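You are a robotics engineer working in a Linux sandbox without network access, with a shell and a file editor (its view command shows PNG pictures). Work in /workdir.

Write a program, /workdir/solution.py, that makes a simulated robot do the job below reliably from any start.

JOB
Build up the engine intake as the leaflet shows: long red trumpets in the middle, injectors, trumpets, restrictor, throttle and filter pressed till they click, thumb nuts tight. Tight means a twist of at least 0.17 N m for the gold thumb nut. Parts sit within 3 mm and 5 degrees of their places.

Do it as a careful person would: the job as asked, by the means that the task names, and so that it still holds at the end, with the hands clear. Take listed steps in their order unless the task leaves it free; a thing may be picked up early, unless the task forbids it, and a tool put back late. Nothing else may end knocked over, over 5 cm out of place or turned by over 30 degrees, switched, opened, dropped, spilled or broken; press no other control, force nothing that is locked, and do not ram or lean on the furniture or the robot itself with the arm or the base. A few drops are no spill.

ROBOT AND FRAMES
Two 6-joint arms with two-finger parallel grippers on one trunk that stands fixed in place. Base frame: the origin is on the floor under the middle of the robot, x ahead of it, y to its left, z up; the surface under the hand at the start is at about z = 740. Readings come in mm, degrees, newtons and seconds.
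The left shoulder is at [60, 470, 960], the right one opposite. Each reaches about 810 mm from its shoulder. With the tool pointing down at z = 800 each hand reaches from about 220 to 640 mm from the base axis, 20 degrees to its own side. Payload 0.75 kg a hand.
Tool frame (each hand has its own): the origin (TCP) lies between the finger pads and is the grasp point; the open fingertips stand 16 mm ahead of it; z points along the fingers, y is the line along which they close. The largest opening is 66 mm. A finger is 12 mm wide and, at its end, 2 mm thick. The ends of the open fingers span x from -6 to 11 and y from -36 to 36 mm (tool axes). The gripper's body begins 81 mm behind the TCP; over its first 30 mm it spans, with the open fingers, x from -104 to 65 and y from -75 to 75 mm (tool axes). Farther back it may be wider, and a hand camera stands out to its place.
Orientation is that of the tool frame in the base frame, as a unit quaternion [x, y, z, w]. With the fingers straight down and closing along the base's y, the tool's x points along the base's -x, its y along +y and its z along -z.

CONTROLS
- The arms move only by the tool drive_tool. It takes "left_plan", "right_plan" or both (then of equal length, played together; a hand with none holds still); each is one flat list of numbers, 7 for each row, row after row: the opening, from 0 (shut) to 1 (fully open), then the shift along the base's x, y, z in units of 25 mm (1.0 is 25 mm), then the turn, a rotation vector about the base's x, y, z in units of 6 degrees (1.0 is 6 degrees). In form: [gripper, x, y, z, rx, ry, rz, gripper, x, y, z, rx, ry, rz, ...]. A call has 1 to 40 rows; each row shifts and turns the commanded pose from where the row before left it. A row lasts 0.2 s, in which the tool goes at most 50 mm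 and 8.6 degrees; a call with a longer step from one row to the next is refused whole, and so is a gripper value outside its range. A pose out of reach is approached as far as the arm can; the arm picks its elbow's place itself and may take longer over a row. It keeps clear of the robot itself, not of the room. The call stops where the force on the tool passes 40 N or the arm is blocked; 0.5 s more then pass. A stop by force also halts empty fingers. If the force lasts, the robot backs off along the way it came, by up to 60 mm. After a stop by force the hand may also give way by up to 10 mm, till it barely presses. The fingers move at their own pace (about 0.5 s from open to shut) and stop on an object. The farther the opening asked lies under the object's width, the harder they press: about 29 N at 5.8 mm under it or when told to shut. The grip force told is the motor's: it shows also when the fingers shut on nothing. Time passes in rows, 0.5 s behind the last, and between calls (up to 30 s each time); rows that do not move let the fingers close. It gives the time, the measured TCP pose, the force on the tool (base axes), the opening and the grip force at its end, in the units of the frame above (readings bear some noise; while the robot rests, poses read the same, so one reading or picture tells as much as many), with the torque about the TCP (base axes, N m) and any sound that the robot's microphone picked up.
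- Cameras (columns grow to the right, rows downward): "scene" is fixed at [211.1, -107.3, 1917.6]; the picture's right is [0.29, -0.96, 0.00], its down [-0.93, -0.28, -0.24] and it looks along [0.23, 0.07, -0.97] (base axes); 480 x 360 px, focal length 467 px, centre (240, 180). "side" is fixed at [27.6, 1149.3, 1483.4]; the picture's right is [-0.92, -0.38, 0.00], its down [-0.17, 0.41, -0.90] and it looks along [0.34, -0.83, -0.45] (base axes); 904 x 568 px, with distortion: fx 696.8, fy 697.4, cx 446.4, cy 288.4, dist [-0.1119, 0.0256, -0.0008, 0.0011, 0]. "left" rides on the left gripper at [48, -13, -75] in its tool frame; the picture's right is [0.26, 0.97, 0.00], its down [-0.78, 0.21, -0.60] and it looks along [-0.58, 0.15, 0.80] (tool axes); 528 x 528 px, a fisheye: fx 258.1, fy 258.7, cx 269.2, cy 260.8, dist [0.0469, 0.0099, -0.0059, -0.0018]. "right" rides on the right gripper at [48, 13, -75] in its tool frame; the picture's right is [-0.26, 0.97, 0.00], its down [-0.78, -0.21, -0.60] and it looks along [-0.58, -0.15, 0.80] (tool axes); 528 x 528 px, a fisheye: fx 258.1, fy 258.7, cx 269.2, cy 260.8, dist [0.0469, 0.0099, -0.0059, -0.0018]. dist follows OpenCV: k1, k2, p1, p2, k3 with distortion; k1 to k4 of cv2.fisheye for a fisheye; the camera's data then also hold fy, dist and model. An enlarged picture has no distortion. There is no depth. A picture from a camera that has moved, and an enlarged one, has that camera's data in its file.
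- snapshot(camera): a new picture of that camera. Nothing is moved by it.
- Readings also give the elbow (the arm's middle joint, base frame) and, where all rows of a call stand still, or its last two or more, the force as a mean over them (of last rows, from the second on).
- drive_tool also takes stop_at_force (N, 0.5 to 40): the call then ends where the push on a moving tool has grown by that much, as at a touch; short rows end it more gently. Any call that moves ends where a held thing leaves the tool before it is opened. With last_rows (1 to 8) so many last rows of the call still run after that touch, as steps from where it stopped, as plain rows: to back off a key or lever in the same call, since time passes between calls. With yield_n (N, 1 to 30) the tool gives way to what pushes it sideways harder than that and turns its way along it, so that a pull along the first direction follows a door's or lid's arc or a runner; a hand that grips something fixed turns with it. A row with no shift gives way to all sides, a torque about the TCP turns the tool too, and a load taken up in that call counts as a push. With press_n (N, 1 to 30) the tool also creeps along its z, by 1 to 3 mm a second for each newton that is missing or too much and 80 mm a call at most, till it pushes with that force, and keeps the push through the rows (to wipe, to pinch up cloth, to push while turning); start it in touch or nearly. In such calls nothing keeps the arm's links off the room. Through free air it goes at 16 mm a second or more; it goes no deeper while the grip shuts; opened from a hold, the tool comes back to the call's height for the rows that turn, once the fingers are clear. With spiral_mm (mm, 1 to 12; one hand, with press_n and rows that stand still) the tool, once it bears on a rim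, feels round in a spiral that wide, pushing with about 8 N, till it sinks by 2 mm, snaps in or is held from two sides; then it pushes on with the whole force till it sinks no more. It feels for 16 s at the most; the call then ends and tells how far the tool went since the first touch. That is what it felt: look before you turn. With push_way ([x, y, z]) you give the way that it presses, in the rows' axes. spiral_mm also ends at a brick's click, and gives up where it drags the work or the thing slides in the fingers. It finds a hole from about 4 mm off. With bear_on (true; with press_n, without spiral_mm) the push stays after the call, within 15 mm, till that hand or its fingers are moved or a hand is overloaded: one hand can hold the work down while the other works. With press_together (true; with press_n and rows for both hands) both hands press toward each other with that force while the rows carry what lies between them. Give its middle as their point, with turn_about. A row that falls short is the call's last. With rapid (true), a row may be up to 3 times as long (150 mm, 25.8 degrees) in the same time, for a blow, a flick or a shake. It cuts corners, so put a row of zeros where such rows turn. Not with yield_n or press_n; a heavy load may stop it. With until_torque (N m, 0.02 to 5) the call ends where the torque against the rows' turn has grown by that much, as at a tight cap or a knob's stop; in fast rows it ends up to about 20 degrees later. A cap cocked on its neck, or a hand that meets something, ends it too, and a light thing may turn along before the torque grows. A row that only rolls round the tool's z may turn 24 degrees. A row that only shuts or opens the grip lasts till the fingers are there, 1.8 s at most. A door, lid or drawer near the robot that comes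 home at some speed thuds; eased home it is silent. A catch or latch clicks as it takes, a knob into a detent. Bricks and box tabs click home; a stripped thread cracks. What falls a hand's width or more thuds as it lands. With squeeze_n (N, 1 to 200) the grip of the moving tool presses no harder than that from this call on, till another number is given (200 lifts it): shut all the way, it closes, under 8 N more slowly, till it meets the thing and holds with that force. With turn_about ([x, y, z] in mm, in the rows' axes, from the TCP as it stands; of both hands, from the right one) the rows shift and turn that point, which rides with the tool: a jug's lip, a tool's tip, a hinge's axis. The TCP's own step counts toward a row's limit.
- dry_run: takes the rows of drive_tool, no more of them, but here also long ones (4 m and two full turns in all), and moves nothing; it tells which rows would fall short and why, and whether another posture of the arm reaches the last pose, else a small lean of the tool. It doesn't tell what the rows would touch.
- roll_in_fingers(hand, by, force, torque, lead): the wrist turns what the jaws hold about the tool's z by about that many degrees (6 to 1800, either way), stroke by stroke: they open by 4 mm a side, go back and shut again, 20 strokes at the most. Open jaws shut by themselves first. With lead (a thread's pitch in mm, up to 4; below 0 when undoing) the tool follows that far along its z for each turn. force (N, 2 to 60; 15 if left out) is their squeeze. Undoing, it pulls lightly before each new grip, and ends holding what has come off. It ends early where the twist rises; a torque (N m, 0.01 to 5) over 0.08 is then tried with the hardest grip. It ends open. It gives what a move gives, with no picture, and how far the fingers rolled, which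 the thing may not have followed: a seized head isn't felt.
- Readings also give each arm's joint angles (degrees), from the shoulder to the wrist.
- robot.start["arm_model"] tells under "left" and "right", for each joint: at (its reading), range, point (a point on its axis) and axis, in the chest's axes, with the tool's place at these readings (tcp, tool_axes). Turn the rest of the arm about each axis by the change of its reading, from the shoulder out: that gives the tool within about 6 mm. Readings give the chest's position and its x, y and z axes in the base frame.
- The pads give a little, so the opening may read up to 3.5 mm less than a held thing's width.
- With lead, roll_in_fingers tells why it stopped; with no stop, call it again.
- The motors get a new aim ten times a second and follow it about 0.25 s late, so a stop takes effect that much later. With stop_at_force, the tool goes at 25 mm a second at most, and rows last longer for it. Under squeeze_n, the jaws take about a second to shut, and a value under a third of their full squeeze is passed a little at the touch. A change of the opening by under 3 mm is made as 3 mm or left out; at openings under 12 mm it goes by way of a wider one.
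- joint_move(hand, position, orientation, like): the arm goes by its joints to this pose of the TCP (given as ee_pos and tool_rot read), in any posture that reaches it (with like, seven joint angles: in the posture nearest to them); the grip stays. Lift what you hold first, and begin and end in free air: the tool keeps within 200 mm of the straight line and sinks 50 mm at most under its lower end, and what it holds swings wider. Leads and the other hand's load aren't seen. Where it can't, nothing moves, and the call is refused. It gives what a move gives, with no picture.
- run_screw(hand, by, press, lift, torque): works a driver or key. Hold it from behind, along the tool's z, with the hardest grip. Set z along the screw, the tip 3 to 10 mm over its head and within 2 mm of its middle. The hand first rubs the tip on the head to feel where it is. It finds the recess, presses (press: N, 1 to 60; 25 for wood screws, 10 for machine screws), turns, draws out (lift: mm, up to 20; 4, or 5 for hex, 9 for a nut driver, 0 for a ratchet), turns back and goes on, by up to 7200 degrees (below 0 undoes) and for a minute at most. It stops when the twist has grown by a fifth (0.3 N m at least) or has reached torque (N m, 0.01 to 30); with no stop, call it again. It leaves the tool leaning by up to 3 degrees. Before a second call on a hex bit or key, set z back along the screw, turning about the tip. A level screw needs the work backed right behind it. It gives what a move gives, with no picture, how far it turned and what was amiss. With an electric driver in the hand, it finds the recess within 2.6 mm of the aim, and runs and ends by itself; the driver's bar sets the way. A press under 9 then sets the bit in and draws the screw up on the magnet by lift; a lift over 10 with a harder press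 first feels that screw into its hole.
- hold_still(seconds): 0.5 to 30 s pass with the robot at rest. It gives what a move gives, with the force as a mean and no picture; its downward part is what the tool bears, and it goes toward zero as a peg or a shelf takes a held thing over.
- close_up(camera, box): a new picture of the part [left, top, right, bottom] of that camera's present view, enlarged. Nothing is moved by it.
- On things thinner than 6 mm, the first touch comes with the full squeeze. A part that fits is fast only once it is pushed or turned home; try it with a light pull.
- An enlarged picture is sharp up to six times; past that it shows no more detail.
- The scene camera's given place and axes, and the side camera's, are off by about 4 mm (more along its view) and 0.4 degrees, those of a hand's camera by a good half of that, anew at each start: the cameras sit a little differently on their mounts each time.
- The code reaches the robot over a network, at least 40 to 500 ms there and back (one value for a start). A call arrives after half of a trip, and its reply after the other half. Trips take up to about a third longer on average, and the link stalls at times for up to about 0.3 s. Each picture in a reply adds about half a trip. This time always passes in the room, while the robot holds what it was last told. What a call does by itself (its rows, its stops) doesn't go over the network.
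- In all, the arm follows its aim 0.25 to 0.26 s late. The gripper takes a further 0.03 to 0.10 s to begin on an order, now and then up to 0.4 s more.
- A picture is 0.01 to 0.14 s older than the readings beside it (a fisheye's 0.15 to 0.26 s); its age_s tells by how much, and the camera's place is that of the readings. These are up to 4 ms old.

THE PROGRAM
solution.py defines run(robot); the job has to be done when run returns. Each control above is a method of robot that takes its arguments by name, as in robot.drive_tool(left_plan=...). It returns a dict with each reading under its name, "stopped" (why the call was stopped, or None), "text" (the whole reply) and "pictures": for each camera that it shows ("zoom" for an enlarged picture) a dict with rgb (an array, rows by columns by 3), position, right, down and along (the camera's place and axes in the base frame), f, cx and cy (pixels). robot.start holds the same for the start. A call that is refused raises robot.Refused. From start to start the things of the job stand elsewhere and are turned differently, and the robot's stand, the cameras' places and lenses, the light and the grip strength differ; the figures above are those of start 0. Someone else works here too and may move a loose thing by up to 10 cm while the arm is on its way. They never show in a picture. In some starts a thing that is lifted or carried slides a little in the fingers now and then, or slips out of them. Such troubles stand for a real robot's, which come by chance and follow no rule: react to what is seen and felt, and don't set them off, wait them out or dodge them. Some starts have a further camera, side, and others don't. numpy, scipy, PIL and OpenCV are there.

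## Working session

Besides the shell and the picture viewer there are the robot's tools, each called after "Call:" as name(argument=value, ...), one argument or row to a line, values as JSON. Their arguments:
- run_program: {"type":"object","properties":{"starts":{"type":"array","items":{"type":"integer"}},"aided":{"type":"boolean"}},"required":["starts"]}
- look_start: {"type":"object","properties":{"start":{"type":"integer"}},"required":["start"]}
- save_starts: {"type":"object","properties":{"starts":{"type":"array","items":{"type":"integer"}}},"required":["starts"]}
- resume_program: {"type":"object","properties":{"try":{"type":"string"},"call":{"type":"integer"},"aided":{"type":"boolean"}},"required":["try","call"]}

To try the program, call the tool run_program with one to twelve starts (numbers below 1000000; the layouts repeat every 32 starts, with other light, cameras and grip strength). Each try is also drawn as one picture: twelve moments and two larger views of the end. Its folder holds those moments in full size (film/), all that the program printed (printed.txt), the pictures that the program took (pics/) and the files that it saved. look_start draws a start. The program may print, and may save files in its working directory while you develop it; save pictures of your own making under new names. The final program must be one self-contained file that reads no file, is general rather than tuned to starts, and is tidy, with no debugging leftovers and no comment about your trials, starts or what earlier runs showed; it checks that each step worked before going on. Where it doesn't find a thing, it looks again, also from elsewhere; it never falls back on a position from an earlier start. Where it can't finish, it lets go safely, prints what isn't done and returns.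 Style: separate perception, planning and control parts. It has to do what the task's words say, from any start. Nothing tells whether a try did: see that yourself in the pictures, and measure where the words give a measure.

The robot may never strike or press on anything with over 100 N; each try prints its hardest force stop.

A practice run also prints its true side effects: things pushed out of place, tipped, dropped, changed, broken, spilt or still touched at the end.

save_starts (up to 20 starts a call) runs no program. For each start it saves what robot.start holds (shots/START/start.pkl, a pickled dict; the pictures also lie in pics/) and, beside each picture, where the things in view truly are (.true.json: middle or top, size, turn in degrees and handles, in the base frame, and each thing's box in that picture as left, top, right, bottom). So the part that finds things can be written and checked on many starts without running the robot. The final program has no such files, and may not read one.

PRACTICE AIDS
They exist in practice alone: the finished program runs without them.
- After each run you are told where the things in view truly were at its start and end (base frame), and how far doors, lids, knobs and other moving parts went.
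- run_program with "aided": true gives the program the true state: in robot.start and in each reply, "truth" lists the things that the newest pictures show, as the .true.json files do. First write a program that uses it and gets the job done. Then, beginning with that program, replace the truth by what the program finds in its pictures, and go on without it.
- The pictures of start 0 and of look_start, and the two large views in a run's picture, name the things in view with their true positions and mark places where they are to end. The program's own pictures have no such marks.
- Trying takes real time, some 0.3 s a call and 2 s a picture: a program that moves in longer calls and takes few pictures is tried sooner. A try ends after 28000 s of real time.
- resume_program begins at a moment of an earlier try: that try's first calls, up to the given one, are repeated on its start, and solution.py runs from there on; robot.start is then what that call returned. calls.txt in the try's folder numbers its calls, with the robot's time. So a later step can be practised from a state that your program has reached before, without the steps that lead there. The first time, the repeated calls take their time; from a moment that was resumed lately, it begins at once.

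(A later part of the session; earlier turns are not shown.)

```bash
cd /workdir && cat src/d_vision.py src/e_survey.py
```

```text
# ======================================================================================
# Perception: pictures and the fitting of shapes to their edges
# ======================================================================================
class View:
    """A picture with its lens; T is the camera's pose."""

    def __init__(self, rgb, T, focal, centre, fisheye=None):
        self.rgb, self.T, self.fisheye = rgb, T, fisheye
        self.focal, self.centre = np.array(focal, float), np.array(centre, float)
        self.size = np.array(rgb.shape[1::-1])
        self._slopes, self._fields = None, {}

    @classmethod
    def of(cls, picture):
        """The view of a picture as the robot gives it."""
        axes = Rotation.from_matrix(np.c_[picture["right"], picture["down"], picture["along"]]).as_matrix()
        fisheye = np.array(picture["dist"]) if picture.get("model") == "fisheye" else None
        centre = np.array([picture["cx"], picture["cy"]]) - (0.5 if fisheye is None else 0.0)
        return cls(picture["rgb"], pose(axes, picture["position"]), (picture["f"], picture.get("fy", picture["f"])), centre, fisheye)

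    def matrix(self):
        return np.array([[self.focal[0], 0, self.centre[0]], [0, self.focal[1], self.centre[1]], [0, 0, 1]])

    def pixels(self, P):
        """Where points in the camera's frame show."""
        if self.fisheye is None:
            return P[..., :2] / np.maximum(P[..., 2:], 1e-3) * self.focal + self.centre
        r = length(P[..., :2]) + 1e-9
        angle = np.minimum(np.arctan2(r, P[..., 2]), 1.4)
        bent = angle * np.polyval(np.r_[self.fisheye[::-1], 1], angle ** 2)
        return P[..., :2] * (bent / r)[..., None] * self.focal + self.centre

    def project(self, points):
        return self.pixels(apply(inv(self.T), points))

    def contains(self, uv, margin=5):
        inside = ((uv > margin) & (uv < self.size - 1 - margin)).all(-1)
        if self.fisheye is not None:
            inside &= length((uv - self.centre) / self.focal) < 1.11
        return inside

    def slopes(self):
        """The gradient of the light along u and along v, and the gain that makes it a contrast."""
        if self._slopes is None:
            light = cv2.GaussianBlur(((self.rgb.astype(np.float32) + 6) / 128) ** 2.2, (0, 0), 0.8)
            level = cv2.GaussianBlur(light.mean(2), (0, 0), 3.0)[..., None]
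            grey = light.mean(2, keepdims=True)
            light = grey + 1.4 * (light - grey)
            self._slopes = [cv2.Scharr(light, cv2.CV_32F, 1 - k, k) / 32 for k in (0, 1)] + [58 * level ** -0.7]
        return self._slopes

    def field(self, blur):
        """Edge strength (0 to 1) times exp(2i * the direction of the edge's normal)."""
        if 0 not in self._fields:
            du, dv, gain = self.slopes()
            du, dv = du * gain, dv * gain
            uu, vv, uv = (du * du).mean(2), (dv * dv).mean(2), (du * dv).mean(2)
            self._fields[0] = np.dstack([uu - vv, 2 * uv]) / (uu + vv + EDGE_CONTRAST ** 2)[..., None]
        if blur not in self._fields:
            self._fields[blur] = cv2.GaussianBlur(self._fields[0], (0, 0), blur)
        return self._fields[blur].view(np.complex64)[..., 0]


EDGE_CONTRAST = 3.0
SIGHT_STEPS = np.r_[0.8, 1.6, np.arange(2.5, 30, 1.6), np.arange(30, 200, 3.0)]


def unhidden(points, eye, bodies):
    """Which points can be seen from the eye."""
    rays = eye - points
    far = length(rays)
    way = points[:, None] + (rays / far[:, None])[:, None] * np.minimum(SIGHT_STEPS, far[:, None] - 5)[..., None]
    seen = np.ones(len(points), bool)
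    for body in bodies:
        if seen.any():
            seen[seen] = body.distance(way[seen], 0.0).min(1) > -0.25
    return seen


class Fit:
    """A shape fitted to a picture. T is its pose, support the share of its edges that lie on
    edges of the picture, and info the inverse covariance of T in the frame of the search."""

    def __init__(self, T, support=0.0, count=0, info=np.zeros((6, 6)), twist=np.zeros(6)):
        self.T, self.support, self.count, self.info, self.twist = T, support, count, info, twist


class EdgeFitter:
    """Finds the pose of solids near a guess. The pose may differ from the guess by a twist in
    the frame `pivot`, with the standard deviations `sigma`."""

    def __init__(self, view, solids, guess, sigma, pivot=None, hiders=(), riders=(), step=None, keep=None):
        self.view, self.solids, self.guess, self.sigma = view, solids, guess, np.maximum(sigma, 1e-6)
        self.pivot = guess if pivot is None else pivot
        self.hiders, self.riders, self.keep = list(hiders), riders, keep
        self.step = step or 3.5 * length(view.T[:3, 3] - guess[:3, 3]) / view.focal[0]

    def pose_at(self, twist):
        return self.pivot @ nudge(twist) @ inv(self.pivot) @ self.guess

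    def sample(self, twist):
        """Picks the edge points that show at this twist; tells whether there are enough."""
        T, eye = self.pose_at(twist), self.view.T[:3, 3]
        found = [e for solid in self.solids for e in solid.edges(apply(inv(T), eye), self.step)]
        points, tangents = (np.vstack(part) for part in zip(*found))
        world = apply(T, points)
        shown = self.view.contains(self.view.project(world))
        if self.keep is not None:
            shown &= self.keep(world)
        carried = [Body(body.solids, T @ inv(self.guess) @ body.T) for body in self.riders]
        shown[shown] = unhidden(world[shown], eye, self.hiders + [Body(self.solids, T)] + carried)
        self.points, self.tangents = points[shown], tangents[shown]
        return len(self.points) >= 8

    def image(self, twist):
        """The pixels of the edge points, their normals, and the pixels' change per sigma."""
        to_camera = inv(self.view.T)
        local = apply(inv(self.pivot) @ self.guess, self.points)
        at = lambda t, P: self.view.pixels(apply(to_camera @ self.pivot @ nudge(t), P))
        uv = at(twist, local)
        along = at(twist, local + 0.1 * self.tangents @ (inv(self.pivot) @ self.guess)[:3, :3].T) - uv
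        normals = np.c_[along[:, 1], -along[:, 0]] / (length(along)[:, None] + 1e-9)
        change = np.stack([(at(twist + 1e-3 * s, local) - uv) * 1e3 for s in np.diag(self.sigma)], -1)
        return uv, normals, change

    def candidates(self, twist, reach, blur, count):
        """The best-scoring twists on a grid; reach is in pixels, or None for the whole prior."""
        uv, normals, change = self.image(twist)
        thin = np.linspace(0, len(uv) - 1, min(len(uv), 260)).astype(int)
        uv, normals, change = uv[thin], normals[thin], change[thin]
        _, gains, ways = np.linalg.svd(change.reshape(-1, 6) / np.sqrt(len(uv)), full_matrices=False)
        spans = 2.6 * gains if reach is None else np.minimum(2.6 * gains, reach)
        while np.prod(2 * np.floor(spans / (1.4 * blur) + 0.4) + 1) > 16000:
            blur = round(blur * 1.25, 1)
        ticks = [np.arange(-n, n + 1) * 1.4 * blur / g for n, g in zip(np.floor(spans / (1.4 * blur) + 0.4), gains + 1e-9)]
        grid = np.stack(np.meshgrid(*ticks), -1).reshape(-1, 6) @ ways
        grid = grid[length(grid + twist / self.sigma) < max(3.4, length(twist / self.sigma) + 0.1)]
        u, v = (np.clip((uv[:, k] + 0.5 + grid @ change[:, k].T).astype(int), 0, self.view.size[k] - 1) for k in (0, 1))
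        turn = ((normals[:, 0] - 1j * normals[:, 1]) ** 2).astype(np.complex64)
        score = (self.view.field(blur)[v, u] @ turn).real / len(uv)
        score *= np.exp(-0.012 * ((grid + twist / self.sigma) ** 2).sum(1))
        best = []
        for _ in range(count):
            k = score.argmax()
            if np.isfinite(score[k]):
                best.append(twist + grid[k] * self.sigma)
                score[length((grid - grid[k]) @ ways.T * gains) < 2.5 * blur] = -np.inf
        return best, blur

    def offsets(self, uv, normals, window):
        """For each point the distance along its normal to the likeliest edge, and its weight."""
        t = np.arange(-2.5 * window - 1, 2.5 * window + 1.01, 0.5)
        where = (uv[:, None] + t[:, None] * normals[:, None]).astype(np.float32)
        du, dv, gain = (cv2.remap(s, where, None, cv2.INTER_CUBIC) for s in self.view.slopes())
        across = length(du * normals[:, None, :1] + dv * normals[:, None, 1:]) / np.sqrt(3)
        along = length(du * normals[:, None, 1:] - dv * normals[:, None, :1]) / np.sqrt(3)
        middle = across[:, 1:-1]
        peak = (middle >= across[:, :-2]) & (middle > across[:, 2:]) & (middle > 1.8 * along[:, 1:-1])
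        contrast = np.abs(middle * gain[:, 1:-1])
        strength = peak * contrast ** 2 / (contrast ** 2 + EDGE_CONTRAST ** 2)
        k = (strength * contrast ** 0.3 * np.exp(-0.5 * (t[1:-1] / window) ** 2)).argmax(1)
        rows = np.arange(len(uv))
        a, b, c = (across[rows, k + j] for j in range(3))
        return t[k + 1] + 0.25 * np.clip((a - c) / np.minimum(a - 2 * b + c, -1e-6), -1, 1), strength[rows, k]

    def polish(self, twist, windows):
        for window in windows:
            uv, normals, change = self.image(twist)
            gap, strength = self.offsets(uv, normals, window)
            J = np.einsum("nk,nkj->nj", normals, change)
            now, move = twist / self.sigma, np.zeros(6)
            for _ in range(3):
                miss = gap - J @ move
                weight = strength / (1 + (miss / (0.6 * window)) ** 2) ** 2
                weight *= min(0.5, 120 / len(uv)) / window ** 2
                info = J.T @ (weight[:, None] * J)
                move = np.linalg.solve(info + np.eye(6), J.T @ (weight * gap) - now)
            twist = twist + move * self.sigma
        support = np.mean(strength * np.exp(-0.5 * (miss / 0.8) ** 2))
        return Fit(self.pose_at(twist), support, len(uv), info / np.outer(self.sigma, self.sigma), twist)

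    def run(self, tries=3):
        if not self.sample(np.zeros(6)):
            return Fit(self.guess)
        starts, first_blur = self.candidates(np.zeros(6), None, 1.5, tries)
        fits = []
        for twist in starts:
            blur = first_blur
            if not self.sample(twist):
                continue
            while blur > 1.5:
                (twist,), blur = self.candidates(twist, 1.3 * blur, max(1.5, round(blur / 2, 1)), 1)
            fits.append(self.polish(twist, (2.0, 1.5, 1.0)))
        if not fits:
            return Fit(self.guess)
        best = max(fits, key=lambda f: f.support * np.exp(-0.012 * length(f.twist / self.sigma) ** 2))
        return self.polish(best.twist, (1.0, 1.0, 0.8)) if self.sample(best.twist) else Fit(self.guess)




# ======================================================================================
# Perception: the table as the scene camera shows it
# ======================================================================================
WORK_AREA = np.array([[200.0, -600.0], [820.0, 600.0]])
LOOKING_DOWN = np.array([[0.0, -1.0, 0.0], [-1.0, 0.0, 0.0], [0.0, 0.0, -1.0]])


def painted(rgb, paint):
    """Which pixels have a hue in the given range and at least the given saturation."""
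    hue, saturation, _ = cv2.split(cv2.cvtColor(rgb.astype(np.float32) / 255, cv2.COLOR_RGB2HSV))
    return ((hue - paint[0]) % 360 <= paint[1] - paint[0]) & (saturation >= paint[2])


def plan_view(tiles, mm_per_pixel=0.8):
    """Joins enlarged pictures of one camera into a picture that looks straight down."""
    T = pose(LOOKING_DOWN, tiles[0].T[:3, 3])
    focal = (T[2, 3] - TABLE_Z) / mm_per_pixel
    spanned = apply(inv(T), [(*corner, TABLE_Z + z) for corner in WORK_AREA for z in (0, 80)])
    spanned = spanned[:, :2] / spanned[:, 2:] * focal
    width, height = np.ptp(spanned, axis=0).astype(int) // 2 * 2
    view = View(np.zeros((height, width, 3), np.uint8), T, (focal, focal), -spanned.min(0))
    for tile in tiles:
        warp = tile.matrix() @ tile.T[:3, :3].T @ LOOKING_DOWN @ np.linalg.inv(view.matrix())
        warped = lambda image, how: cv2.warpPerspective(image, warp, (width, height), flags=how | cv2.WARP_INVERSE_MAP)
        inside = warped(np.pad(np.ones(tile.size[::-1] - 4, np.uint8), 2), cv2.INTER_NEAREST) > 0
        view.rgb[inside] = warped(tile.rgb, cv2.INTER_CUBIC)[inside]
    return view


def bounding_corners(body):
    boxes = [np.array(list(itertools.product(*zip(s.low, s.high)))) for s in body.solids]
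    return [apply(body.T, s.corners if isinstance(s, Hull) else box) for s, box in zip(body.solids, boxes)]


class Survey:
    """Finds things that stand on the table in a picture that looks straight down."""

    def __init__(self, view):
        self.view = view
        self.field = view.field(2.0)[::2, ::2]
        self.colours = cv2.GaussianBlur(view.rgb, (0, 0), 0.8)[::2, ::2]
        red, green, blue = cv2.split(cv2.GaussianBlur(view.rgb, (0, 0), 1.2).astype(np.float32) + 1)
        greenness = (2 * green - red - blue) / (red + green + blue)
        self.greenness = greenness / np.median(greenness[green > 1])
        top = cv2.morphologyEx(np.uint8(self.greenness[::2, ::2] > 0.6), cv2.MORPH_OPEN, np.ones((9, 9), np.uint8))
        outline = max(cv2.findContours(top, cv2.RETR_EXTERNAL, cv2.CHAIN_APPROX_SIMPLE)[0], key=cv2.contourArea)
        self.table = cv2.fillConvexPoly(np.zeros_like(top), cv2.convexHull(outline), 1)

    def clear_of(self, bodies):
        """Which cells show the table and none of the bodies."""
        clear = self.table.copy()
        for body in bodies:
            for corners in bounding_corners(body):
                cv2.fillConvexPoly(clear, cv2.convexHull((self.view.project(corners) / 2).astype(np.int32)), 0)
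        return clear

    def stencil(self, kind, yaw):
        """The edges of the kind's face, as they would show in the field, and the area within them."""
        below = upright(*self.view.T[:2, 3], TABLE_Z, yaw)
        points, tangents = (np.vstack(a) for a in zip(*[e for s in kind.solids for e in s.edges(1000 * UP, 1.0)]))
        level = np.abs(points[:, 2] - kind.face) < 1
        cells = np.round((self.view.project(apply(below, points[level])) - self.view.centre) / 2).astype(int)
        along = tangents[level] @ below[:3, :3].T @ LOOKING_DOWN
        half = np.abs(cells).max(0)
        edges, area = np.zeros(2 * half[::-1] + 1, np.complex64), np.zeros(2 * half[::-1] + 1, np.float32)
        np.add.at(edges, tuple((cells + half).T[::-1]), (along[:, 1] - 1j * along[:, 0]) ** 2 / len(cells))
        cv2.fillConvexPoly(area, cv2.convexHull((cells + half).astype(np.int32)), 1)
        return edges, area / area.sum()

    def guesses(self, kind, known, most):
        """The poses at which the kind's face fits best."""
        slide = lambda image, stencil: cv2.filter2D(np.float32(image), -1, np.float32(stencil), borderType=cv2.BORDER_CONSTANT)
        yaws = np.arange(-90, 90, 3) * DEG if kind.period == np.pi else np.arange(-8, 9, 2) * DEG if kind is JIG else [0.0]
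        colour = None if kind.paint is None else painted(self.colours, kind.paint)
        scores = []
        for yaw in yaws:
            edges, area = self.stencil(kind, yaw)
            score = slide(self.field.real, edges.real) + slide(self.field.imag, edges.imag)
            scores.append(score if colour is None else score * np.minimum(slide(colour, area) * 3, 1))
        score, turn = np.max(scores, 0) * self.clear_of(known), np.argmax(scores, 0)
        for _ in range(most):
            row, column = np.unravel_index(score.argmax(), score.shape)
            if score[row, column] < 0.08:
                break
            ray = LOOKING_DOWN @ np.r_[(2 * np.array([column, row]) - self.view.centre) / self.view.focal, 1]
            place = self.view.T[:3, 3] + ray * (self.view.T[2, 3] - TABLE_Z - kind.face)
            yield upright(*place[:2], TABLE_Z, yaws[turn[row, column]])
            cv2.circle(score, (int(column), int(row)), int(kind.high[0]), 0, -1)

    def find(self, kind, known, count):
        """Up to `count` things of a kind that are not among the known ones."""
        sigma = spread((2, 2, 0.5), (0, 0, 1.5 if kind.high[1] > 100 else 0))
        fits = [EdgeFitter(self.view, kind.solids, guess, sigma, hiders=known).run(1)
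                for guess in self.guesses(kind, known, count + 3)]
        fits.sort(key=lambda fit: -fit.support)
        self.trace = [round(float(f.support), 2) for f in fits]
        return [Thing(kind, fit.T) for fit in fits[:count] if fit.support > 0.3]

    def find_leaflet(self, jig):
        """The leaflet is fitted to the border of the green table top, so that its print doesn't count."""
        grey = np.clip((self.greenness - 0.45) * 400, 0, 120) + 60
        view = View(np.dstack([grey] * 3).astype(np.uint8), self.view.T, self.view.focal, self.view.centre)
        shown = lambda points: (points[:, 0] < WORK_AREA[1, 0] - 10) & (points[:, 2] < TABLE_Z + 150)
        fit = EdgeFitter(view, LEAFLET.solids, jig.T @ pose(p=(150, 0, 0)), spread((35, 35, 0.5), (0, 0, 7)), keep=shown).run(6)
        self.trace = [round(float(fit.support), 2)]
        return Thing(LEAFLET, fit.T)
```

```bash
cd /workdir && cat src/f_plan.py src/g_arm.py
```

```text
# ======================================================================================
# Planning
# ======================================================================================
LONGEST_REACH = 594.0
LEANS = np.arange(10, 56, 5) * DEG
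JOINT_RANGE = np.array([[-100, -60, 30, -115, 16, -165], [100, 67, 150, 115, 120, 165]]) * DEG


class Grip:
    """How a kind is held: the height of the pinch on it, its width there, and the headings of
    the tool in its frame (any if None)."""

    def __init__(self, height, width, headings=None, slack=12.0):
        self.height, self.width = height, width
        self.headings = None if headings is None else np.array(headings) * DEG
        self.opening = min(width + slack, FULL_OPENING)


GRIPS = {
    INJECTOR: Grip(33, 16, (-6, 0, 6)),
    PILLAR: Grip(40, 18),
    RAIL: Grip(12, 22, (-90, 90)),
    NUT: Grip(11.5, 23),
    SHORT: Grip(31, 52),
    LONG: Grip(45, 52),
    COVER: Grip(74.5, 46, range(-180, 180, 10)),
    RESTRICTOR: Grip(56, 43),
    THROTTLE: Grip(25, 45, [*range(40, 141, 10), *range(-140, -39, 10)]),
    FILTER: Grip(58, 48),
}


def ease(arm, T):
    """How far the joints stay from the ends of their useful range at a pose; negative if beyond."""
    q = arm.calibration.joints(T)
    return np.minimum(q - JOINT_RANGE[0], JOINT_RANGE[1] - q).min()


def clearance(balls, poses, bodies, within):
    """For each pose, the least gap between balls that ride with it and the table or the bodies."""
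    poses = np.reshape(poses, (-1, 4, 4))
    centres = balls[:, :3] @ poses[:, :3, :3].transpose(0, 2, 1) + poses[:, None, :3, 3]
    gaps = centres[..., 2] - TABLE_Z + 2.0
    low, high = centres.min((0, 1)), centres.max((0, 1))
    reach = within + balls[:, 3].max()
    for body in bodies:
        corners = np.vstack(bounding_corners(body))
        if (corners.min(0) - reach < high).all() and (corners.max(0) + reach > low).all():
            gaps = np.minimum(gaps, body.distance(centres, reach))
    return np.minimum((gaps - balls[:, 3]).min(1), within)


def load_balls(kind, in_tool):
    """Balls in the tool frame that mark the bottom and the top of a held thing."""
    grid = np.stack(np.meshgrid(*[np.linspace(a, b, int((b - a) / 14) + 2) for a, b in zip(kind.low[:2], kind.high[:2])],
                                [0, kind.height / 2]), -1).reshape(-1, 3)
    if not kind.period:
        grid[:, :2] /= np.maximum(length(grid[:, :2]) / kind.high[0], 1)[:, None]
    return np.c_[apply(in_tool, grid), np.zeros(len(grid))]


def natural_heading(arm, point):
    return np.arctan2(*(point - arm.shoulder)[1::-1])


def stance_costs(arm, point, headings, lean, grip, obstacles, lift):
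    """What it costs to pinch at a point from each heading and to rise from there by `lift`: infinite
    if it can't be done, otherwise low where the arm is at ease and the hand has room."""
    poses = [hand_pose(point, heading, lean) for heading in headings]
    eases = np.array([min(ease(arm, T), ease(arm, shifted(T, lift * UP))) for T in poses])
    costs = np.full(len(poses), np.inf)
    possible = np.flatnonzero(eases > 0)
    if len(possible):
        balls = hand_balls(grip.opening, arm.mount[:3, 3])
        balls[:, 3] += np.interp(-balls[:, 2], (-10, 70), (0, 4))
        column = [shifted(poses[k], rise * UP) for k in possible for rise in (0, 12, 25, 45)]
        room = clearance(balls, column, obstacles, 6.0).reshape(-1, 4).min(1)
        askew = wrap(np.asarray(headings)[possible] - natural_heading(arm, point))
        costs[possible] = np.where(room > 0, (6 - room) ** 2 / 6 + 3 * np.exp(-eases[possible] / (6 * DEG))
                                   + (askew / (60 * DEG)) ** 2 + ((lean - 22 * DEG) / (22 * DEG)) ** 2, np.inf)
    return costs


class Transfer:
    """How an arm takes a thing from one pose to another: the tool's poses there, and the cost."""

    def __init__(self, cost=np.inf, arm=None, pick=None, place=None, goal=None):
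        self.cost, self.arm, self.pick, self.place, self.goal = cost, arm, pick, place, goal


def plan_transfer(arm, thing, goal, obstacles, lift):
    """The best transfer of a thing to a goal by this arm; `lift` is how far above it must start."""
    kind, grip = thing.kind, GRIPS[thing.kind]
    source, target = (apply(T, (0, 0, grip.height)) for T in (thing.T, goal))
    fan = np.arange(-90, 91, 10) * DEG
    best = Transfer()
    for lean in LEANS:
        if grip.headings is None:
            here, there = (natural_heading(arm, point) + fan for point in (source, target))
            picks = stance_costs(arm, source, here, lean, grip, obstacles, 40)
            places = stance_costs(arm, target, there, lean, grip, obstacles, lift)
            options = [(picks.min() + places.min(), here[picks.argmin()], there[places.argmin()])]
        else:
            here = yaw_of(thing.T) + grip.headings
            picks = stance_costs(arm, source, here, lean, grip, obstacles, 40)
            options = []
            for turn in np.arange(0, 2 * np.pi - 0.1, kind.period):
                there = yaw_of(goal) + turn + grip.headings
                options += zip(picks + stance_costs(arm, target, there, lean, grip, obstacles, lift), here, there)
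        cost, a, b = min(options)
        if cost < best.cost:
            pick, place = hand_pose(source, a, lean), hand_pose(target, b, lean)
            best = Transfer(cost, arm, pick, place, place @ inv(pick) @ thing.T)
    return best


def polar(arm, T):
    """A pose as the wrist's distance, bearing and height from the shoulder, the heading against that
    bearing, and the lean."""
    wrist = T[:3, 3] - T[:3, 2] * WRIST_TO_TCP - arm.shoulder
    bearing = np.arctan2(wrist[1], wrist[0])
    return np.array([length(wrist[:2]), bearing, wrist[2], wrap(heading_of(T) - bearing), lean_of(T)])


def from_polar(arm, numbers):
    distance, bearing, height, heading, lean = numbers
    distance = min(distance, np.sqrt(LONGEST_REACH ** 2 - height ** 2))
    R = rot_z(bearing + heading) @ rot_y(np.pi - lean)
    return pose(R, arm.shoulder + (distance * np.cos(bearing), distance * np.sin(bearing), height) + R[:, 2] * WRIST_TO_TCP)


def sweep(arm, A, B, step, turn_step):
    """Poses from A (left out) to B on a way that swings about the shoulder."""
    a, b = polar(arm, A), polar(arm, B)
    way = [from_polar(arm, a + (b - a) * t) for t in np.linspace(0, 1, 9)]
    count = int(np.ceil(sum(max(length(Q[:3, 3] - P[:3, 3]) / step, length(rotvec(Q[:3, :3] @ P[:3, :3].T)) / turn_step)
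                            for P, Q in zip(way, way[1:]))))
    return [from_polar(arm, a + (b - a) * k / count) for k in range(1, count)] + [B]


def plan_route(arm, goal, balls, obstacles):
    """The corners of a way to the goal: up, across above everything, and down."""
    start, best = arm.tool, (-np.inf, None)
    raised = lambda T, z: from_polar(arm, polar(arm, shifted(T, (z - T[2, 3]) * UP)))
    at_ends = min(clearance(balls, [start, goal], obstacles, 20.0).min() - 1.0, 15.0)
    top = max(start[2, 3], goal[2, 3])
    for corners in [[goal]] + [[raised(start, z), raised(goal, z), goal] for z in np.arange(top, top + 240, 25)]:
        rooms = [clearance(balls, sweep(arm, A, B, 12.0, 5 * DEG), obstacles, 20.0).min() for A, B in zip([start] + corners, corners)]
        needs = [15.0] if len(corners) == 1 else [min(at_ends, 3.0), 15.0, min(at_ends, 3.0)]
        spare = min(room - need for room, need in zip(rooms, needs))
        if spare >= 0:
            return corners
        best = max(best, (spare, corners), key=lambda entry: entry[0])
    return best[1]


# ======================================================================================
# Control: one arm
# ======================================================================================
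ROW_SHIFT, ROW_TURN = 42.0, 7.5 * DEG


class Calibration:
    """Where an arm's tool and camera truly are at a reading. The numbers are the offsets of the six
    joints, the shift of the shoulder and the twist of the camera on its mount."""

    SIGMA = np.r_[np.full(6, 2.5 * DEG), 8.0, 8.0, 3.0, spread(2.5, 0.3)]
    NOISE = spread(0.35, 0.1)

    def __init__(self, shoulder, mount):
        self.shoulder, self.mount = shoulder, mount
        self.numbers, self.sightings = np.zeros(15), []

    def tool(self, q, numbers=None):
        numbers = self.numbers if numbers is None else numbers
        return shifted(tool_pose(q + numbers[:6]), self.shoulder + numbers[6:9])

    def camera(self, q, numbers=None):
        numbers = self.numbers if numbers is None else numbers
        return self.tool(q, numbers) @ self.mount @ nudge(numbers[9:])

    def joints(self, T):
        return joint_angles(shifted(T, -self.shoulder - self.numbers[6:9])) - self.numbers[:6]

    def learn(self, q, fit, true_pose):
        """Takes in a fit, made about the tool at the reading q, of a thing whose pose is known."""
        pivot = self.tool(q)
        covariance = np.linalg.inv(fit.info + np.diag(spread(30, 15) ** -2)) + np.diag(self.NOISE ** 2)
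        seen = inv(self.camera(q)) @ fit.T @ inv(true_pose) @ pivot
        self.sightings = self.sightings[-39:] + [(q, inv(pivot), seen, np.linalg.inv(np.linalg.cholesky(covariance)))]
        misses = lambda n: np.array([w @ twist_of(back @ self.camera(at, n) @ T) for at, back, T, w in self.sightings])
        for _ in range(2):
            now = misses(self.numbers)
            trust = (1 + (now ** 2).mean(1, keepdims=True) / 6) ** -0.5
            J = np.array([((misses(self.numbers + 1e-3 * s) - now) * trust).ravel() * 1e3 for s in np.diag(self.SIGMA)]).T
            self.numbers = self.numbers - self.SIGMA * np.linalg.solve(
                J.T @ J + np.eye(15), J.T @ (now * trust).ravel() + self.numbers / self.SIGMA)


def friction_lead(q, sense):
    """How far the command must lie from the joint angles q for them to stay there, after each joint
    has last moved in the given sense (-1 to 1). The shoulder's share grows with its load."""
    load = 6.3 * np.sin(q[1] + ELBOW_OFFSET) + 2.4 * np.sin(q[1] + q[2]) + 1.4
    band = np.array([0.07, 0.1 * load, 0.4, 0.08, 0.1, 0.08])
    return (band * sense - np.array([0, 0.155 * load, 0.37, 0, 0, 0])) * DEG


class Arm:
    """Moves one arm along true poses, making up for its offsets and the friction of its joints."""

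    def __init__(self, robot, name):
        self.robot, self.name = robot, name
        self.take(robot.start)
        self.shoulder = np.add(robot.start["chest position"], robot.start["arm_model"][name]["point"][1]).round()
        self.mount = inv(self.read_pose) @ View.of(robot.start["pictures"][name]).T
        self.calibration = Calibration(self.shoulder, self.mount)
        self.sense = np.zeros(6)
        self.aim_opening = FULL_OPENING

    def take(self, reply):
        read = lambda key: np.array(reply[f"{self.name}_{key}"], float)
        self.read_pose = pose(Rotation.from_quat(read("tool_rot")).as_matrix(), read("ee_pos"))
        self.force, self.moment, self.opening = read("force"), read("moment"), float(read("opening"))
        self.reply = reply

    @property
    def q(self):
        return joint_angles(shifted(self.read_pose, -self.shoulder))

    @property
    def tool(self):
        return self.calibration.tool(self.q)

    def rows(self, joints, openings):
        """The rows that take the arm through the joint angles."""
        rows, q = [], self.q
        command = tool_pose(q + friction_lead(q, self.sense))
        for goal, opening in zip(joints, openings):
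            self.sense = np.clip(self.sense + (goal - q) / (0.03 * DEG), -1, 1)
            q, last = goal, command
            command = tool_pose(q + friction_lead(q, self.sense))
            shift, turn = command[:3, 3] - last[:3, 3], rotvec(command[:3, :3] @ last[:3, :3].T)
            parts = int(max(length(shift) / 49.5, length(turn) / (8.5 * DEG))) + 1
            rows += [[opening / FULL_OPENING, *shift / (25 * parts), *turn / (6 * DEG * parts)]] * parts
        return rows

    def play(self, rows, **options):
        """Drives the rows; tells whether they all ran."""
        for first in range(0, len(rows), 40):
            plan = [float(number) for row in rows[first:first + 40] for number in row]
            self.take(self.robot.drive_tool(**{f"{self.name}_plan": plan}, **options))
            if self.reply["stopped"]:
                return False
        return True

    def still(self, count=1):
        return [[self.aim_opening / FULL_OPENING, 0, 0, 0, 0, 0, 0]] * count

    def follow(self, poses, opening=None, **options):
        """Goes through poses, one to a row."""
        self.aim_opening = self.aim_opening if opening is None else opening
        rows = self.rows([self.calibration.joints(T) for T in poses], [self.aim_opening] * len(poses))
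        return self.play(rows + self.still(), **options)

    def slide(self, goal, step=ROW_SHIFT, **options):
        """Goes straight to a pose."""
        return self.follow(between(self.tool, goal, step), **options)

    def settle(self, goal, across=0.7, along=1.5, tries=6):
        """Corrects the pose until the pinch is within `across` of its goal sideways and within `along`
        in height. Joints whose error matters little are left alone, as they would have to cross
        their friction first."""
        stuck = np.zeros(6)
        for _ in range(tries):
            miss = apply(goal, PINCH) - apply(self.tool, PINCH)
            if length(miss[:2]) < across and abs(miss[2]) < along:
                return True
            q = self.q
            step = self.correction(goal, across, along)
            self.play(self.rows([q + step + stuck * np.sign(step)], [self.aim_opening]) + self.still())
            idle = (np.abs(self.q - q) < 0.3 * np.abs(step)) & (np.abs(step) > 0.04 * DEG)
            stuck = idle * np.array([0.03, 0.15, 0.1, 0.1, 0.1, 0.1]) * DEG
        return False

    def correction(self, goal, across, along):
        """The cheapest change of the joints toward a pose; it is dear to reverse the big ones."""
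        q, tool = self.q, self.tool
        scale = np.r_[across, across, along, np.full(3, 1.0 * DEG)] / 2
        gap = lambda T: np.r_[apply(T, PINCH) - apply(tool, PINCH), rotvec(T[:3, :3] @ tool[:3, :3].T)] / scale
        J = np.array([gap(self.calibration.tool(q + 1e-4 * e)) * 1e4 for e in np.eye(6)]).T
        options = []
        for held in itertools.product((0, 1), (0, 1)):
            free = np.array([1, 1 - held[0], 1 - held[1], 1, 1, 1])
            step = np.linalg.solve((J * free).T @ (J * free) + np.eye(6) / (3 * DEG) ** 2, (J * free).T @ gap(goal))
            reversed_ = (step * self.sense < 0) @ np.array([0, 5.0, 2.5, 0, 0, 0])
            options.append((((J @ step - gap(goal)) ** 2).sum() + reversed_ + 0.3 * free.sum(), step))
        return min(options, key=lambda option: option[0])[1]

    def set_jaws(self, opening, **options):
        self.aim_opening = opening
        self.play(self.still(), **options)

    def look(self, around=None, radius=0.0):
        """A picture from the hand, enlarged about a point if one is given, and the reading it belongs to."""
        if around is None:
            view = View.of(self.robot.snapshot(camera=self.name)["pictures"][self.name])
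        else:
            whole = View.of(self.robot.start["pictures"][self.name])
            whole.T = self.calibration.camera(self.q)
            half = np.clip(whole.focal[0] * radius / length(around - whole.T[:3, 3]), 44, 170)
            middle = np.clip(whole.project(around), half, whole.size - half)
            box = [float(v) for v in np.r_[middle - half, middle + half]]
            view = View.of(self.robot.close_up(camera=self.name, box=box)["pictures"]["zoom"])
        q = joint_angles(shifted(view.T @ inv(self.mount), -self.shoulder))
        view.T = self.calibration.camera(q)
        return view, q
```

```bash
cd /workdir && cat src/h_job.py dev/hooks.py dev/xlib.py dev/x1.py dev/x2.py dev/sh.py dev/fl.py
```

```text
# ======================================================================================
# The job
# ======================================================================================
LOOSE_KINDS = (RAIL, RACK, COVER, SHORT, LONG, RESTRICTOR, NUT, FILTER, THROTTLE, PILLAR)
# Where a hand looks at the jig from: x and y (toward its own side) from the jig, height, heading
# against the arm's own, and lean.
SIGHTING_STANCES = ((-130, 110, 215, 0, 15), (-170, 20, 200, 45, 30), (-60, 190, 190, -35, 35), (-150, 60, 185, 10, 38),
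                    (-110, 150, 240, -40, 5), (-190, 90, 180, 50, 8), (-70, 60, 200, 0, 28))


class Trouble(Exception):
    """Something that keeps the job from going on."""


class Job:
    def __init__(self, robot):
        self.robot = robot
        self.arms = [Arm(robot, name) for name in ("left", "right")]
        self.things, self.jig = [], None

    def others(self, *left_out):
        return [thing for thing in self.things if thing not in left_out]

    def travel(self, arm, goal, opening=None, load=None, in_tool=None):
        balls = hand_balls(max(arm.opening, opening or 0), arm.mount[:3, 3])
        if load is not None:
            balls = np.vstack([balls, load_balls(load.kind, in_tool)])
        corners = plan_route(arm, goal, balls, self.others(load))
        poses = []
        for A, B in zip([arm.tool] + corners, corners):
            if length(twist_of(inv(A) @ B) / spread(3, 1)) > 1 or B is goal:
                poses += sweep(arm, A, B, ROW_SHIFT, ROW_TURN) + [B]
        return arm.follow(poses[:-1], opening)

    def parking(self, arm):
        side = np.sign(arm.shoulder[1])
        return hand_pose(np.array([230, side * 680, 1080.0]), side * 45 * DEG, 10 * DEG)

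    def scene_view(self):
        whole = View.of(self.robot.start["pictures"]["scene"])
        tile = whole.size / 3 + 2
        area = whole.project(np.array([(x, y, TABLE_Z) for x in np.arange(220, 800, 20) for y in np.arange(-540, 541, 20)], float))
        tiles = []
        for corner in itertools.product(*[np.linspace(0, size - side, 3) for size, side in zip(whole.size, tile)]):
            if ((area > corner) & (area < corner + tile)).all(1).any():
                box = [float(v) for v in (*corner, *(corner + tile))]
                tiles.append(View.of(self.robot.close_up(camera="scene", box=box)["pictures"]["zoom"]))
        return plan_view(tiles)

    def survey(self):
        for arm in self.arms:
            self.travel(arm, self.parking(arm))
        survey = Survey(self.scene_view())
        self.jig, = survey.find(JIG, [], 1)
        self.things = [self.jig, survey.find_leaflet(self.jig)]
        for kind in LOOSE_KINDS:
            self.things += survey.find(kind, self.things, kind.count)
        rack = next(thing for thing in self.things if thing.kind is RACK)
        self.things += [Thing(INJECTOR, rack.T @ pose(p=(0, y, RACK_FLOOR_Z))) for y in RACK_SLOTS_Y]

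    def sight_jig(self, arm, shift, turn_deg):
        view, q = arm.look()
        tool = arm.calibration.tool(q)
        hiders = [fingers(tool, arm.opening)] + self.others(self.jig)
        fit = EdgeFitter(view, JIG.solids, self.jig.T, spread(shift, turn_deg), pivot=tool, hiders=hiders, step=2.0).run(5)
        if fit.support > 0.35:
            arm.calibration.learn(q, fit, self.jig.T)
        return fit

    def calibrate(self, arm):
        side = np.sign(arm.shoulder[1])
        for x, y, z, heading, lean in SIGHTING_STANCES:
            point = apply(self.jig.T, (x, side * y, z))
            T = hand_pose(point, natural_heading(arm, point) + side * heading * DEG, lean * DEG)
            self.travel(arm, from_polar(arm, polar(arm, T)), FULL_OPENING)
            self.sight_jig(arm, *((8, 3) if len(arm.calibration.sightings) < 2 else (4, 1.5)))

# ---------------- development hooks (never part of the final program)
import pickle, time, os, sys, traceback
np.set_printoptions(precision=2, suppress=True, linewidth=200)
class Spy:
    def __init__(s, robot, first=0):
        s._r=robot; s.start=robot.start; s.Refused=robot.Refused; s.n=first; s.clock=0; s.log=[]; s.out=open('log.txt','w'); s.fits=0; s.t0=time.time()
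    def __getattr__(s, name):
        f=getattr(s._r,name)
        def call(**kw):
            s.n+=1
            r=f(**kw); s.clock=r.get('clock',s.clock)
            s.log.append((s.n,name,kw,{k:v for k,v in r.items() if k!='pictures'}))
            extra=[l for l in r['text'].split('\n') if not l.startswith(('left','right','clock','chest','stopped'))] if name not in('snapshot','close_up') else []
            if r.get('stopped') or extra: say('  !',name,{k:v for k,v in kw.items() if 'plan' not in k},r.get('stopped'),extra)
            return r
        return call
SPY=None
def say(*a):
    print('%4d %6.1f'%(SPY.n,SPY.clock),*a,file=SPY.out,flush=True)
def picture(view,fitter=None,fit=None,s=1):
    im=cv2.resize(view.rgb,None,fx=s,fy=s,interpolation=cv2.INTER_CUBIC)
    if fitter is not None and len(getattr(fitter,'points',()))>0:
        uv,n,_=fitter.image(fit.twist); gap,st=fitter.offsets(uv,n,0.8)
        for p,g,w in zip(uv,gap,st):
            cv2.circle(im,tuple(np.round(((p+0.5)*s-0.5)*16).astype(int)),12,(0,255,0) if abs(g)<0.8 and w>0.4 else (255,0,255),-1,cv2.LINE_AA,4)
    return im
_run=EdgeFitter.run
def _spy_run(self,*a,**k):
    t=time.time(); f=_run(self,*a,**k)
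    if self.view.T[2,3]<1500:
        name=next((k.name for k in ALL_KINDS if k.solids is self.solids),'mix').replace(' ','_')
        SPY.fits+=1; os.makedirs('fits',exist_ok=True); tag='fits/%04d_%03d_%s'%(SPY.n,SPY.fits,name)
        cv2.imwrite(tag+'.jpg',picture(self.view,self,f)[...,::-1])
        dump_fit(tag,self,f,name)
        say('  fit',name,'sup %.2f n %d'%(f.support,f.count),f.twist/spread(1,1),'%.1fs'%(time.time()-t))
    return f
def dump_fit(tag,F,f,name):
    v=F.view
    pickle.dump(dict(rgb=cv2.imencode('.png',v.rgb)[1],T=v.T,focal=v.focal,centre=v.centre,fisheye=v.fisheye,name=name,guess=F.guess,sigma=F.sigma,pivot=F.pivot,fit=f.T,step=F.step,
        hiders=[(h.kind.name,h.T) if hasattr(h,'kind') else ([s.corners for s in h.solids if hasattr(s,'corners')],h.T) for h in F.hiders]),open(tag+'.pkl','wb'))
EdgeFitter.run=_spy_run
ALL_KINDS=[v for v in list(globals().values()) if isinstance(v,Kind)]
def plain(o):
    if isinstance(o,Kind): return ('KIND',o.name)
    return None
class _P(pickle.Pickler):
    def persistent_id(s,o):
        if isinstance(o,Kind): return 'K:'+o.name
        if isinstance(o,Spy): return 'robot'
        if isinstance(o,type) and globals().get(o.__name__) is o and o.__module__==Kind.__module__: return 'C:'+o.__name__
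        for k in ALL_KINDS:
            if o is k.solids: return 'S:'+k.name
class _U(pickle.Unpickler):
    def persistent_load(s,p):
        if p=='robot': return SPY
        if p[0]=='C': return globals()[p[2:]]
        k=next(k for k in ALL_KINDS if k.name==p[2:]); return k if p[0]=='K' else k.solids
def checkpoint(job,name):
    SPY.hold_still(seconds=0.5)
    _P(open('cp_%s.pkl'%name,'wb')).dump((SPY.n,job,FIRST)); say('CHECKPOINT',name); print('cp',name,SPY.n)
def restore(path):
    global FIRST
    n,job,FIRST=_U(open(path,'rb')).load(); SPY.n=n; r=SPY.start; SPY.start=FIRST
    for a in job.arms: a.take(r)
    return job
def run(robot):
    global SPY,FIRST
    SPY=Spy(robot); FIRST=robot.start
    try: main(SPY)
    except Exception: say(traceback.format_exc()); print(traceback.format_exc()[-900:])
    finally: pickle.dump(SPY.log,open('calls.pkl','wb')); print('real %.0fs'%(time.time()-SPY.t0))
def keep(view,name):
    os.makedirs('keep',exist_ok=True); cv2.imwrite('keep/%04d_%s.png'%(SPY.n,name),view.rgb[...,::-1])
    pickle.dump((view.T,view.focal,view.centre,view.fisheye),open('keep/%04d_%s.pkl'%(SPY.n,name),'wb'))
def side_zoom(X,half,name):
    p=SPY.start['pictures'].get('side')
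    if p is None: return
    v=View.of(p); P=apply(inv(v.T),X); x=P[:2]/P[2]; r2=x@x; uv=x*(1+p['dist'][0]*r2+p['dist'][1]*r2*r2)*v.focal+v.centre; h=half*v.focal[0]/P[2]
    keep(View.of(SPY.close_up(camera='side',box=[float(a) for a in (uv[0]-h,uv[1]-h*.63,uv[0]+h,uv[1]+h*.63)])['pictures']['zoom']),name)
def state(arm,tag=''):
    T=arm.tool; say(tag,'pinch',apply(inv(JOB.jig.T),apply(T,PINCH)),'head %.1f lean %.1f roll %.1f'%(heading_of(T)/DEG,lean_of(T)/DEG,T[2,1]/DEG),'F',arm.force,'M',arm.moment,'open',arm.opening,arm.reply[arm.name+'_grip_force'])
def plan(job,thing,goal,lift):
    t=time.time(); P=[plan_transfer(a,thing,goal,job.others(thing),lift) for a in job.arms]; p=min(P,key=lambda p:p.cost)
    say('plan',[round(x.cost,1) for x in P],'%.1fs'%(time.time()-t))
    if p.arm: say('  ',p.arm.name,'lean %.0f pick %.0f place %.0f'%(lean_of(p.pick)/DEG,heading_of(p.pick)/DEG,heading_of(p.place)/DEG))
    return p
def fit_held(job,arm,thing,in_tool,sig=spread((2,1,2),(1.5,3,1.5))):
    kind=thing.kind; c=apply(arm.tool@in_tool,(0,0,kind.height/2))
    view,q=arm.look(c,length(kind.high-kind.low)/2+5); tool=arm.calibration.tool(q)
    f=EdgeFitter(view,kind.solids,tool@in_tool,sig,pivot=tool@pose(p=PINCH),hiders=[fingers(tool,arm.opening)]).run()
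    return inv(tool)@f.T
def pick(job,thing,p,squeeze=200):
    arm,kind=p.arm,thing.kind; grip=GRIPS[kind]; rel=inv(thing.T)@p.pick
    job.travel(arm,shifted(p.pick,40*UP),grip.opening)
    view,q=arm.look(apply(thing.T,(0,0,kind.height/2)),length(kind.high-kind.low)/2+8)
    f=EdgeFitter(view,kind.solids,thing.T,spread((4,4,2),(.3,.3,2 if kind.period else 0)),hiders=[fingers(arm.tool,arm.opening)]+job.others(thing)).run()
    thing.T=upright(*f.T[:3,3],yaw_of(f.T)); T=thing.T@rel
    arm.slide(shifted(T,4*UP),15); say('err',apply(arm.tool,PINCH)-apply(T,PINCH)); arm.settle(T,1.0,1.2); say('err',apply(arm.tool,PINCH)-apply(T,PINCH))
    state(arm,'open'); arm.set_jaws(0,squeeze_n=squeeze); state(arm,'shut'); in_tool=inv(arm.tool)@thing.T
    arm.slide(shifted(arm.tool,45*UP),12); state(arm,'lifted')
    return fit_held(job,arm,thing,in_tool)
def hover(job,arm,thing,in_tool,goal,above):
    job.travel(arm,shifted(goal@inv(in_tool),(above+14)*UP),None,thing,in_tool)
    in_tool=fit_held(job,arm,thing,in_tool); thing.T=arm.tool@in_tool
    f=job.sight_jig(arm,2,0.7)
    now=arm.tool@in_tool
    if not thing.kind.period: goal=upright(*goal[:3,3],yaw_of(now))
    T=shifted(goal,above*UP)@inv(in_tool); arm.slide(T,8); ok=arm.settle(T,0.6,1.5); say('hover',ok,twist_of(inv(goal)@arm.tool@in_tool)/spread(1,1))
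    return in_tool,goal
def where(arm,in_tool,goal,tag):
    say(tag,'part-goal',twist_of(inv(goal)@arm.tool@in_tool)/spread(1,1),'F',arm.force,'M',arm.moment,'open',arm.opening)
def main(robot):
    job=Job(robot); job.survey()
    for t in job.things: say(t.kind.name,t.T[:3,3],np.degrees(yaw_of(t.T)).round(1))
    for arm in job.arms:
        job.calibrate(arm); say(arm.name,arm.calibration.numbers/np.r_[[DEG]*6,[1]*6,[DEG]*3]); job.travel(arm,job.parking(arm))
    checkpoint(job,'cal')
    for arm,kinds in zip(job.arms,[(INJECTOR,PILLAR,NUT,COVER,RAIL),(SHORT,LONG,RESTRICTOR,THROTTLE,FILTER)]):
        for kind in kinds:
            thing=max((t for t in job.things if t.kind is kind),key=lambda t:abs(t.T[1,3]))
            p=apply(thing.T,(0,0,kind.height)); h0=natural_heading(arm,p)
            for dh,lean,up in ((0,30,45),(-50,20,60),(50,38,35)):
                T=hand_pose(p+up*UP,h0+dh*DEG,lean*DEG); T=from_polar(arm,polar(arm,T))
                while clearance(hand_balls(66,arm.mount[:3,3]),T,job.things,20)[0]<19: T=shifted(T,5*UP)
                job.travel(arm,T,66); e=apply(arm.tool,PINCH)-apply(T,PINCH); n=SPY.n; ok=arm.settle(T); say('travel err',e,'settle',ok,SPY.n-n,apply(arm.tool,PINCH)-apply(T,PINCH))
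                c=apply(thing.T,(0,0,kind.height/2))
                view,q=arm.look(c,length(kind.high-kind.low)/2+8)
                if dh==0: say(view.focal,view.centre,view.size)
                f=EdgeFitter(view,kind.solids,thing.T,spread((4,4,2),(.3,.3,3 if kind.period else 0)),hiders=[fingers(arm.tool,arm.opening)]+job.others(thing)).run()
        job.travel(arm,job.parking(arm))
def main(robot):
    global JOB
    job=JOB=restore('/workdir/runs/011_start0/cp_cal.pkl')
    inj=sorted((t for t in job.things if t.kind is INJECTOR),key=lambda t:-t.T[1,3])
    for thing,y in list(zip(inj,(105,35)))[:2]:
        goal=job.jig.T@pose(p=(FRONT_X,y,12.5)); p=plan(job,thing,goal,40); arm=p.arm
        in_tool=pick(job,thing,p); side_zoom(apply(arm.tool,PINCH),70,'held')
        in_tool,goal=hover(job,arm,thing,in_tool,goal,16); side_zoom(goal[:3,3]+30*UP,70,'hover')
        if y==105:
            arm.play(arm.still(5),press_n=25,push_way=[0,0,-1],spiral_mm=3); where(arm,in_tool,goal,'spiral')
        else:
            for i in range(3): arm.play(arm.still(8),press_n=[5,15,25][i],push_way=[0,0,-1]); where(arm,in_tool,goal,'press')
        side_zoom(goal[:3,3]+30*UP,70,'pressed')
        arm.play(arm.still(3)); where(arm,in_tool,goal,'rest')
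        fit_held(job,arm,thing,in_tool)
        arm.set_jaws(30); where(arm,in_tool,goal,'open'); T=shifted(arm.tool,45*UP); arm.slide(T,12); say('after lift',apply(arm.tool,PINCH)-apply(T,PINCH))
        thing.T=goal; view,q=arm.look(goal[:3,3]+25*UP,40); EdgeFitter(view,INJECTOR.solids,goal,spread((1,1,4),(1,1,3)),hiders=job.others(thing)).run()
        side_zoom(goal[:3,3]+30*UP,70,'done')
import sys,glob,cv2,numpy as np
# usage: sh.py ncols scale files...
n=int(sys.argv[1]); s=float(sys.argv[2]); F=[f for a in sys.argv[3:] for f in sorted(glob.glob(a))]
ims=[]
for f in F:
    im=cv2.imread(f); im=cv2.resize(im,None,fx=s*528/im.shape[0],fy=s*528/im.shape[0],interpolation=cv2.INTER_AREA if s<1 else cv2.INTER_CUBIC)
    cv2.putText(im,f.split('/')[-1][:-4],(3,14),0,.45,(0,255,255)); ims.append(im)
h=max(i.shape[0] for i in ims); w=max(i.shape[1] for i in ims)
W=np.zeros((h*((len(ims)+n-1)//n),w*min(n,len(ims)),3),np.uint8)
for k,i in enumerate(ims): W[h*(k//n):h*(k//n)+i.shape[0],w*(k%n):w*(k%n)+i.shape[1]]=i
cv2.imwrite('/workdir/tmp/a.png',W); print(len(ims),W.shape)
from vis import *
KINDS={k.name.replace(' ','_'):k for k in list(globals().values()) if isinstance(k,Kind)}
def loadfit(pat):
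    f=sorted(glob.glob('/workdir/runs/'+pat+'*.pkl'))[0]; d=pickle.load(open(f,'rb'))
    d['view']=View(cv2.imdecode(d['rgb'],1),d['T'],d['focal'],d['centre'],d['fisheye'])
    d['hiders']=[Thing(KINDS[a.replace(' ','_')],T) if isinstance(a,str) else Body([Hull(c) for c in a],T) for a,T in d['hiders']]
    return d
def loadkeep(pat):
    f=sorted(glob.glob('/workdir/runs/'+pat+'*.pkl'))[0]; T,fo,c,fi=pickle.load(open(f,'rb'))
    return View(cv2.imread(f[:-4]+'.png')[...,::-1].copy(),T,fo,c,fi)
def profile(v,T,z0,z1,R,s=8,solids=None,gamma=0.7):
    e=apply(inv(T),v.T[:3,3]); d=np.array([-e[0],-e[1],0]); d/=length(d); u=np.array([d[1],-d[0],0])
    U,V=np.meshgrid(np.arange(-R*s,R*s+1)/s,np.arange(z1*s,z0*s-1,-1)/s)
    uv=v.project(apply(T,U[...,None]*u+V[...,None]*UP)).astype(np.float32)
    im=cv2.remap(v.rgb,uv,None,cv2.INTER_CUBIC); im=(255*(im/255.)**gamma).astype(np.uint8); g=im.copy()
    for r in range(-R//5*5+5,R+1,5): cv2.line(g,((r+R)*s,0),((r+R)*s,2000),(255,255,255)); cv2.putText(im,str(r),((r+R)*s-8,12),0,.4,(255,255,0)) if r%10==0 else 0
    for z in range(z0//5*5+5,z1,5): cv2.line(g,(0,(z1-z)*s),(2000,(z1-z)*s),(255,255,255)); cv2.putText(im,str(z),(0,(z1-z)*s),0,.4,(255,255,0)) if z%10==0 else 0
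    im=cv2.addWeighted(im,.75,g,.25,0)
    if solids:
        F=EdgeFitter(v,solids,T,np.ones(6),step=0.7)
        if F.sample(np.zeros(6)):
            P=F.points; t=-(e@d)/((P-e)@d); Q=e+(P-e)*t[:,None]
            for a,b in zip(Q@u,Q[:,2]): cv2.circle(im,(int((a+R)*s*16),int((z1-b)*s*16)),10,(255,0,255),-1,cv2.LINE_AA,4)
    return im
```

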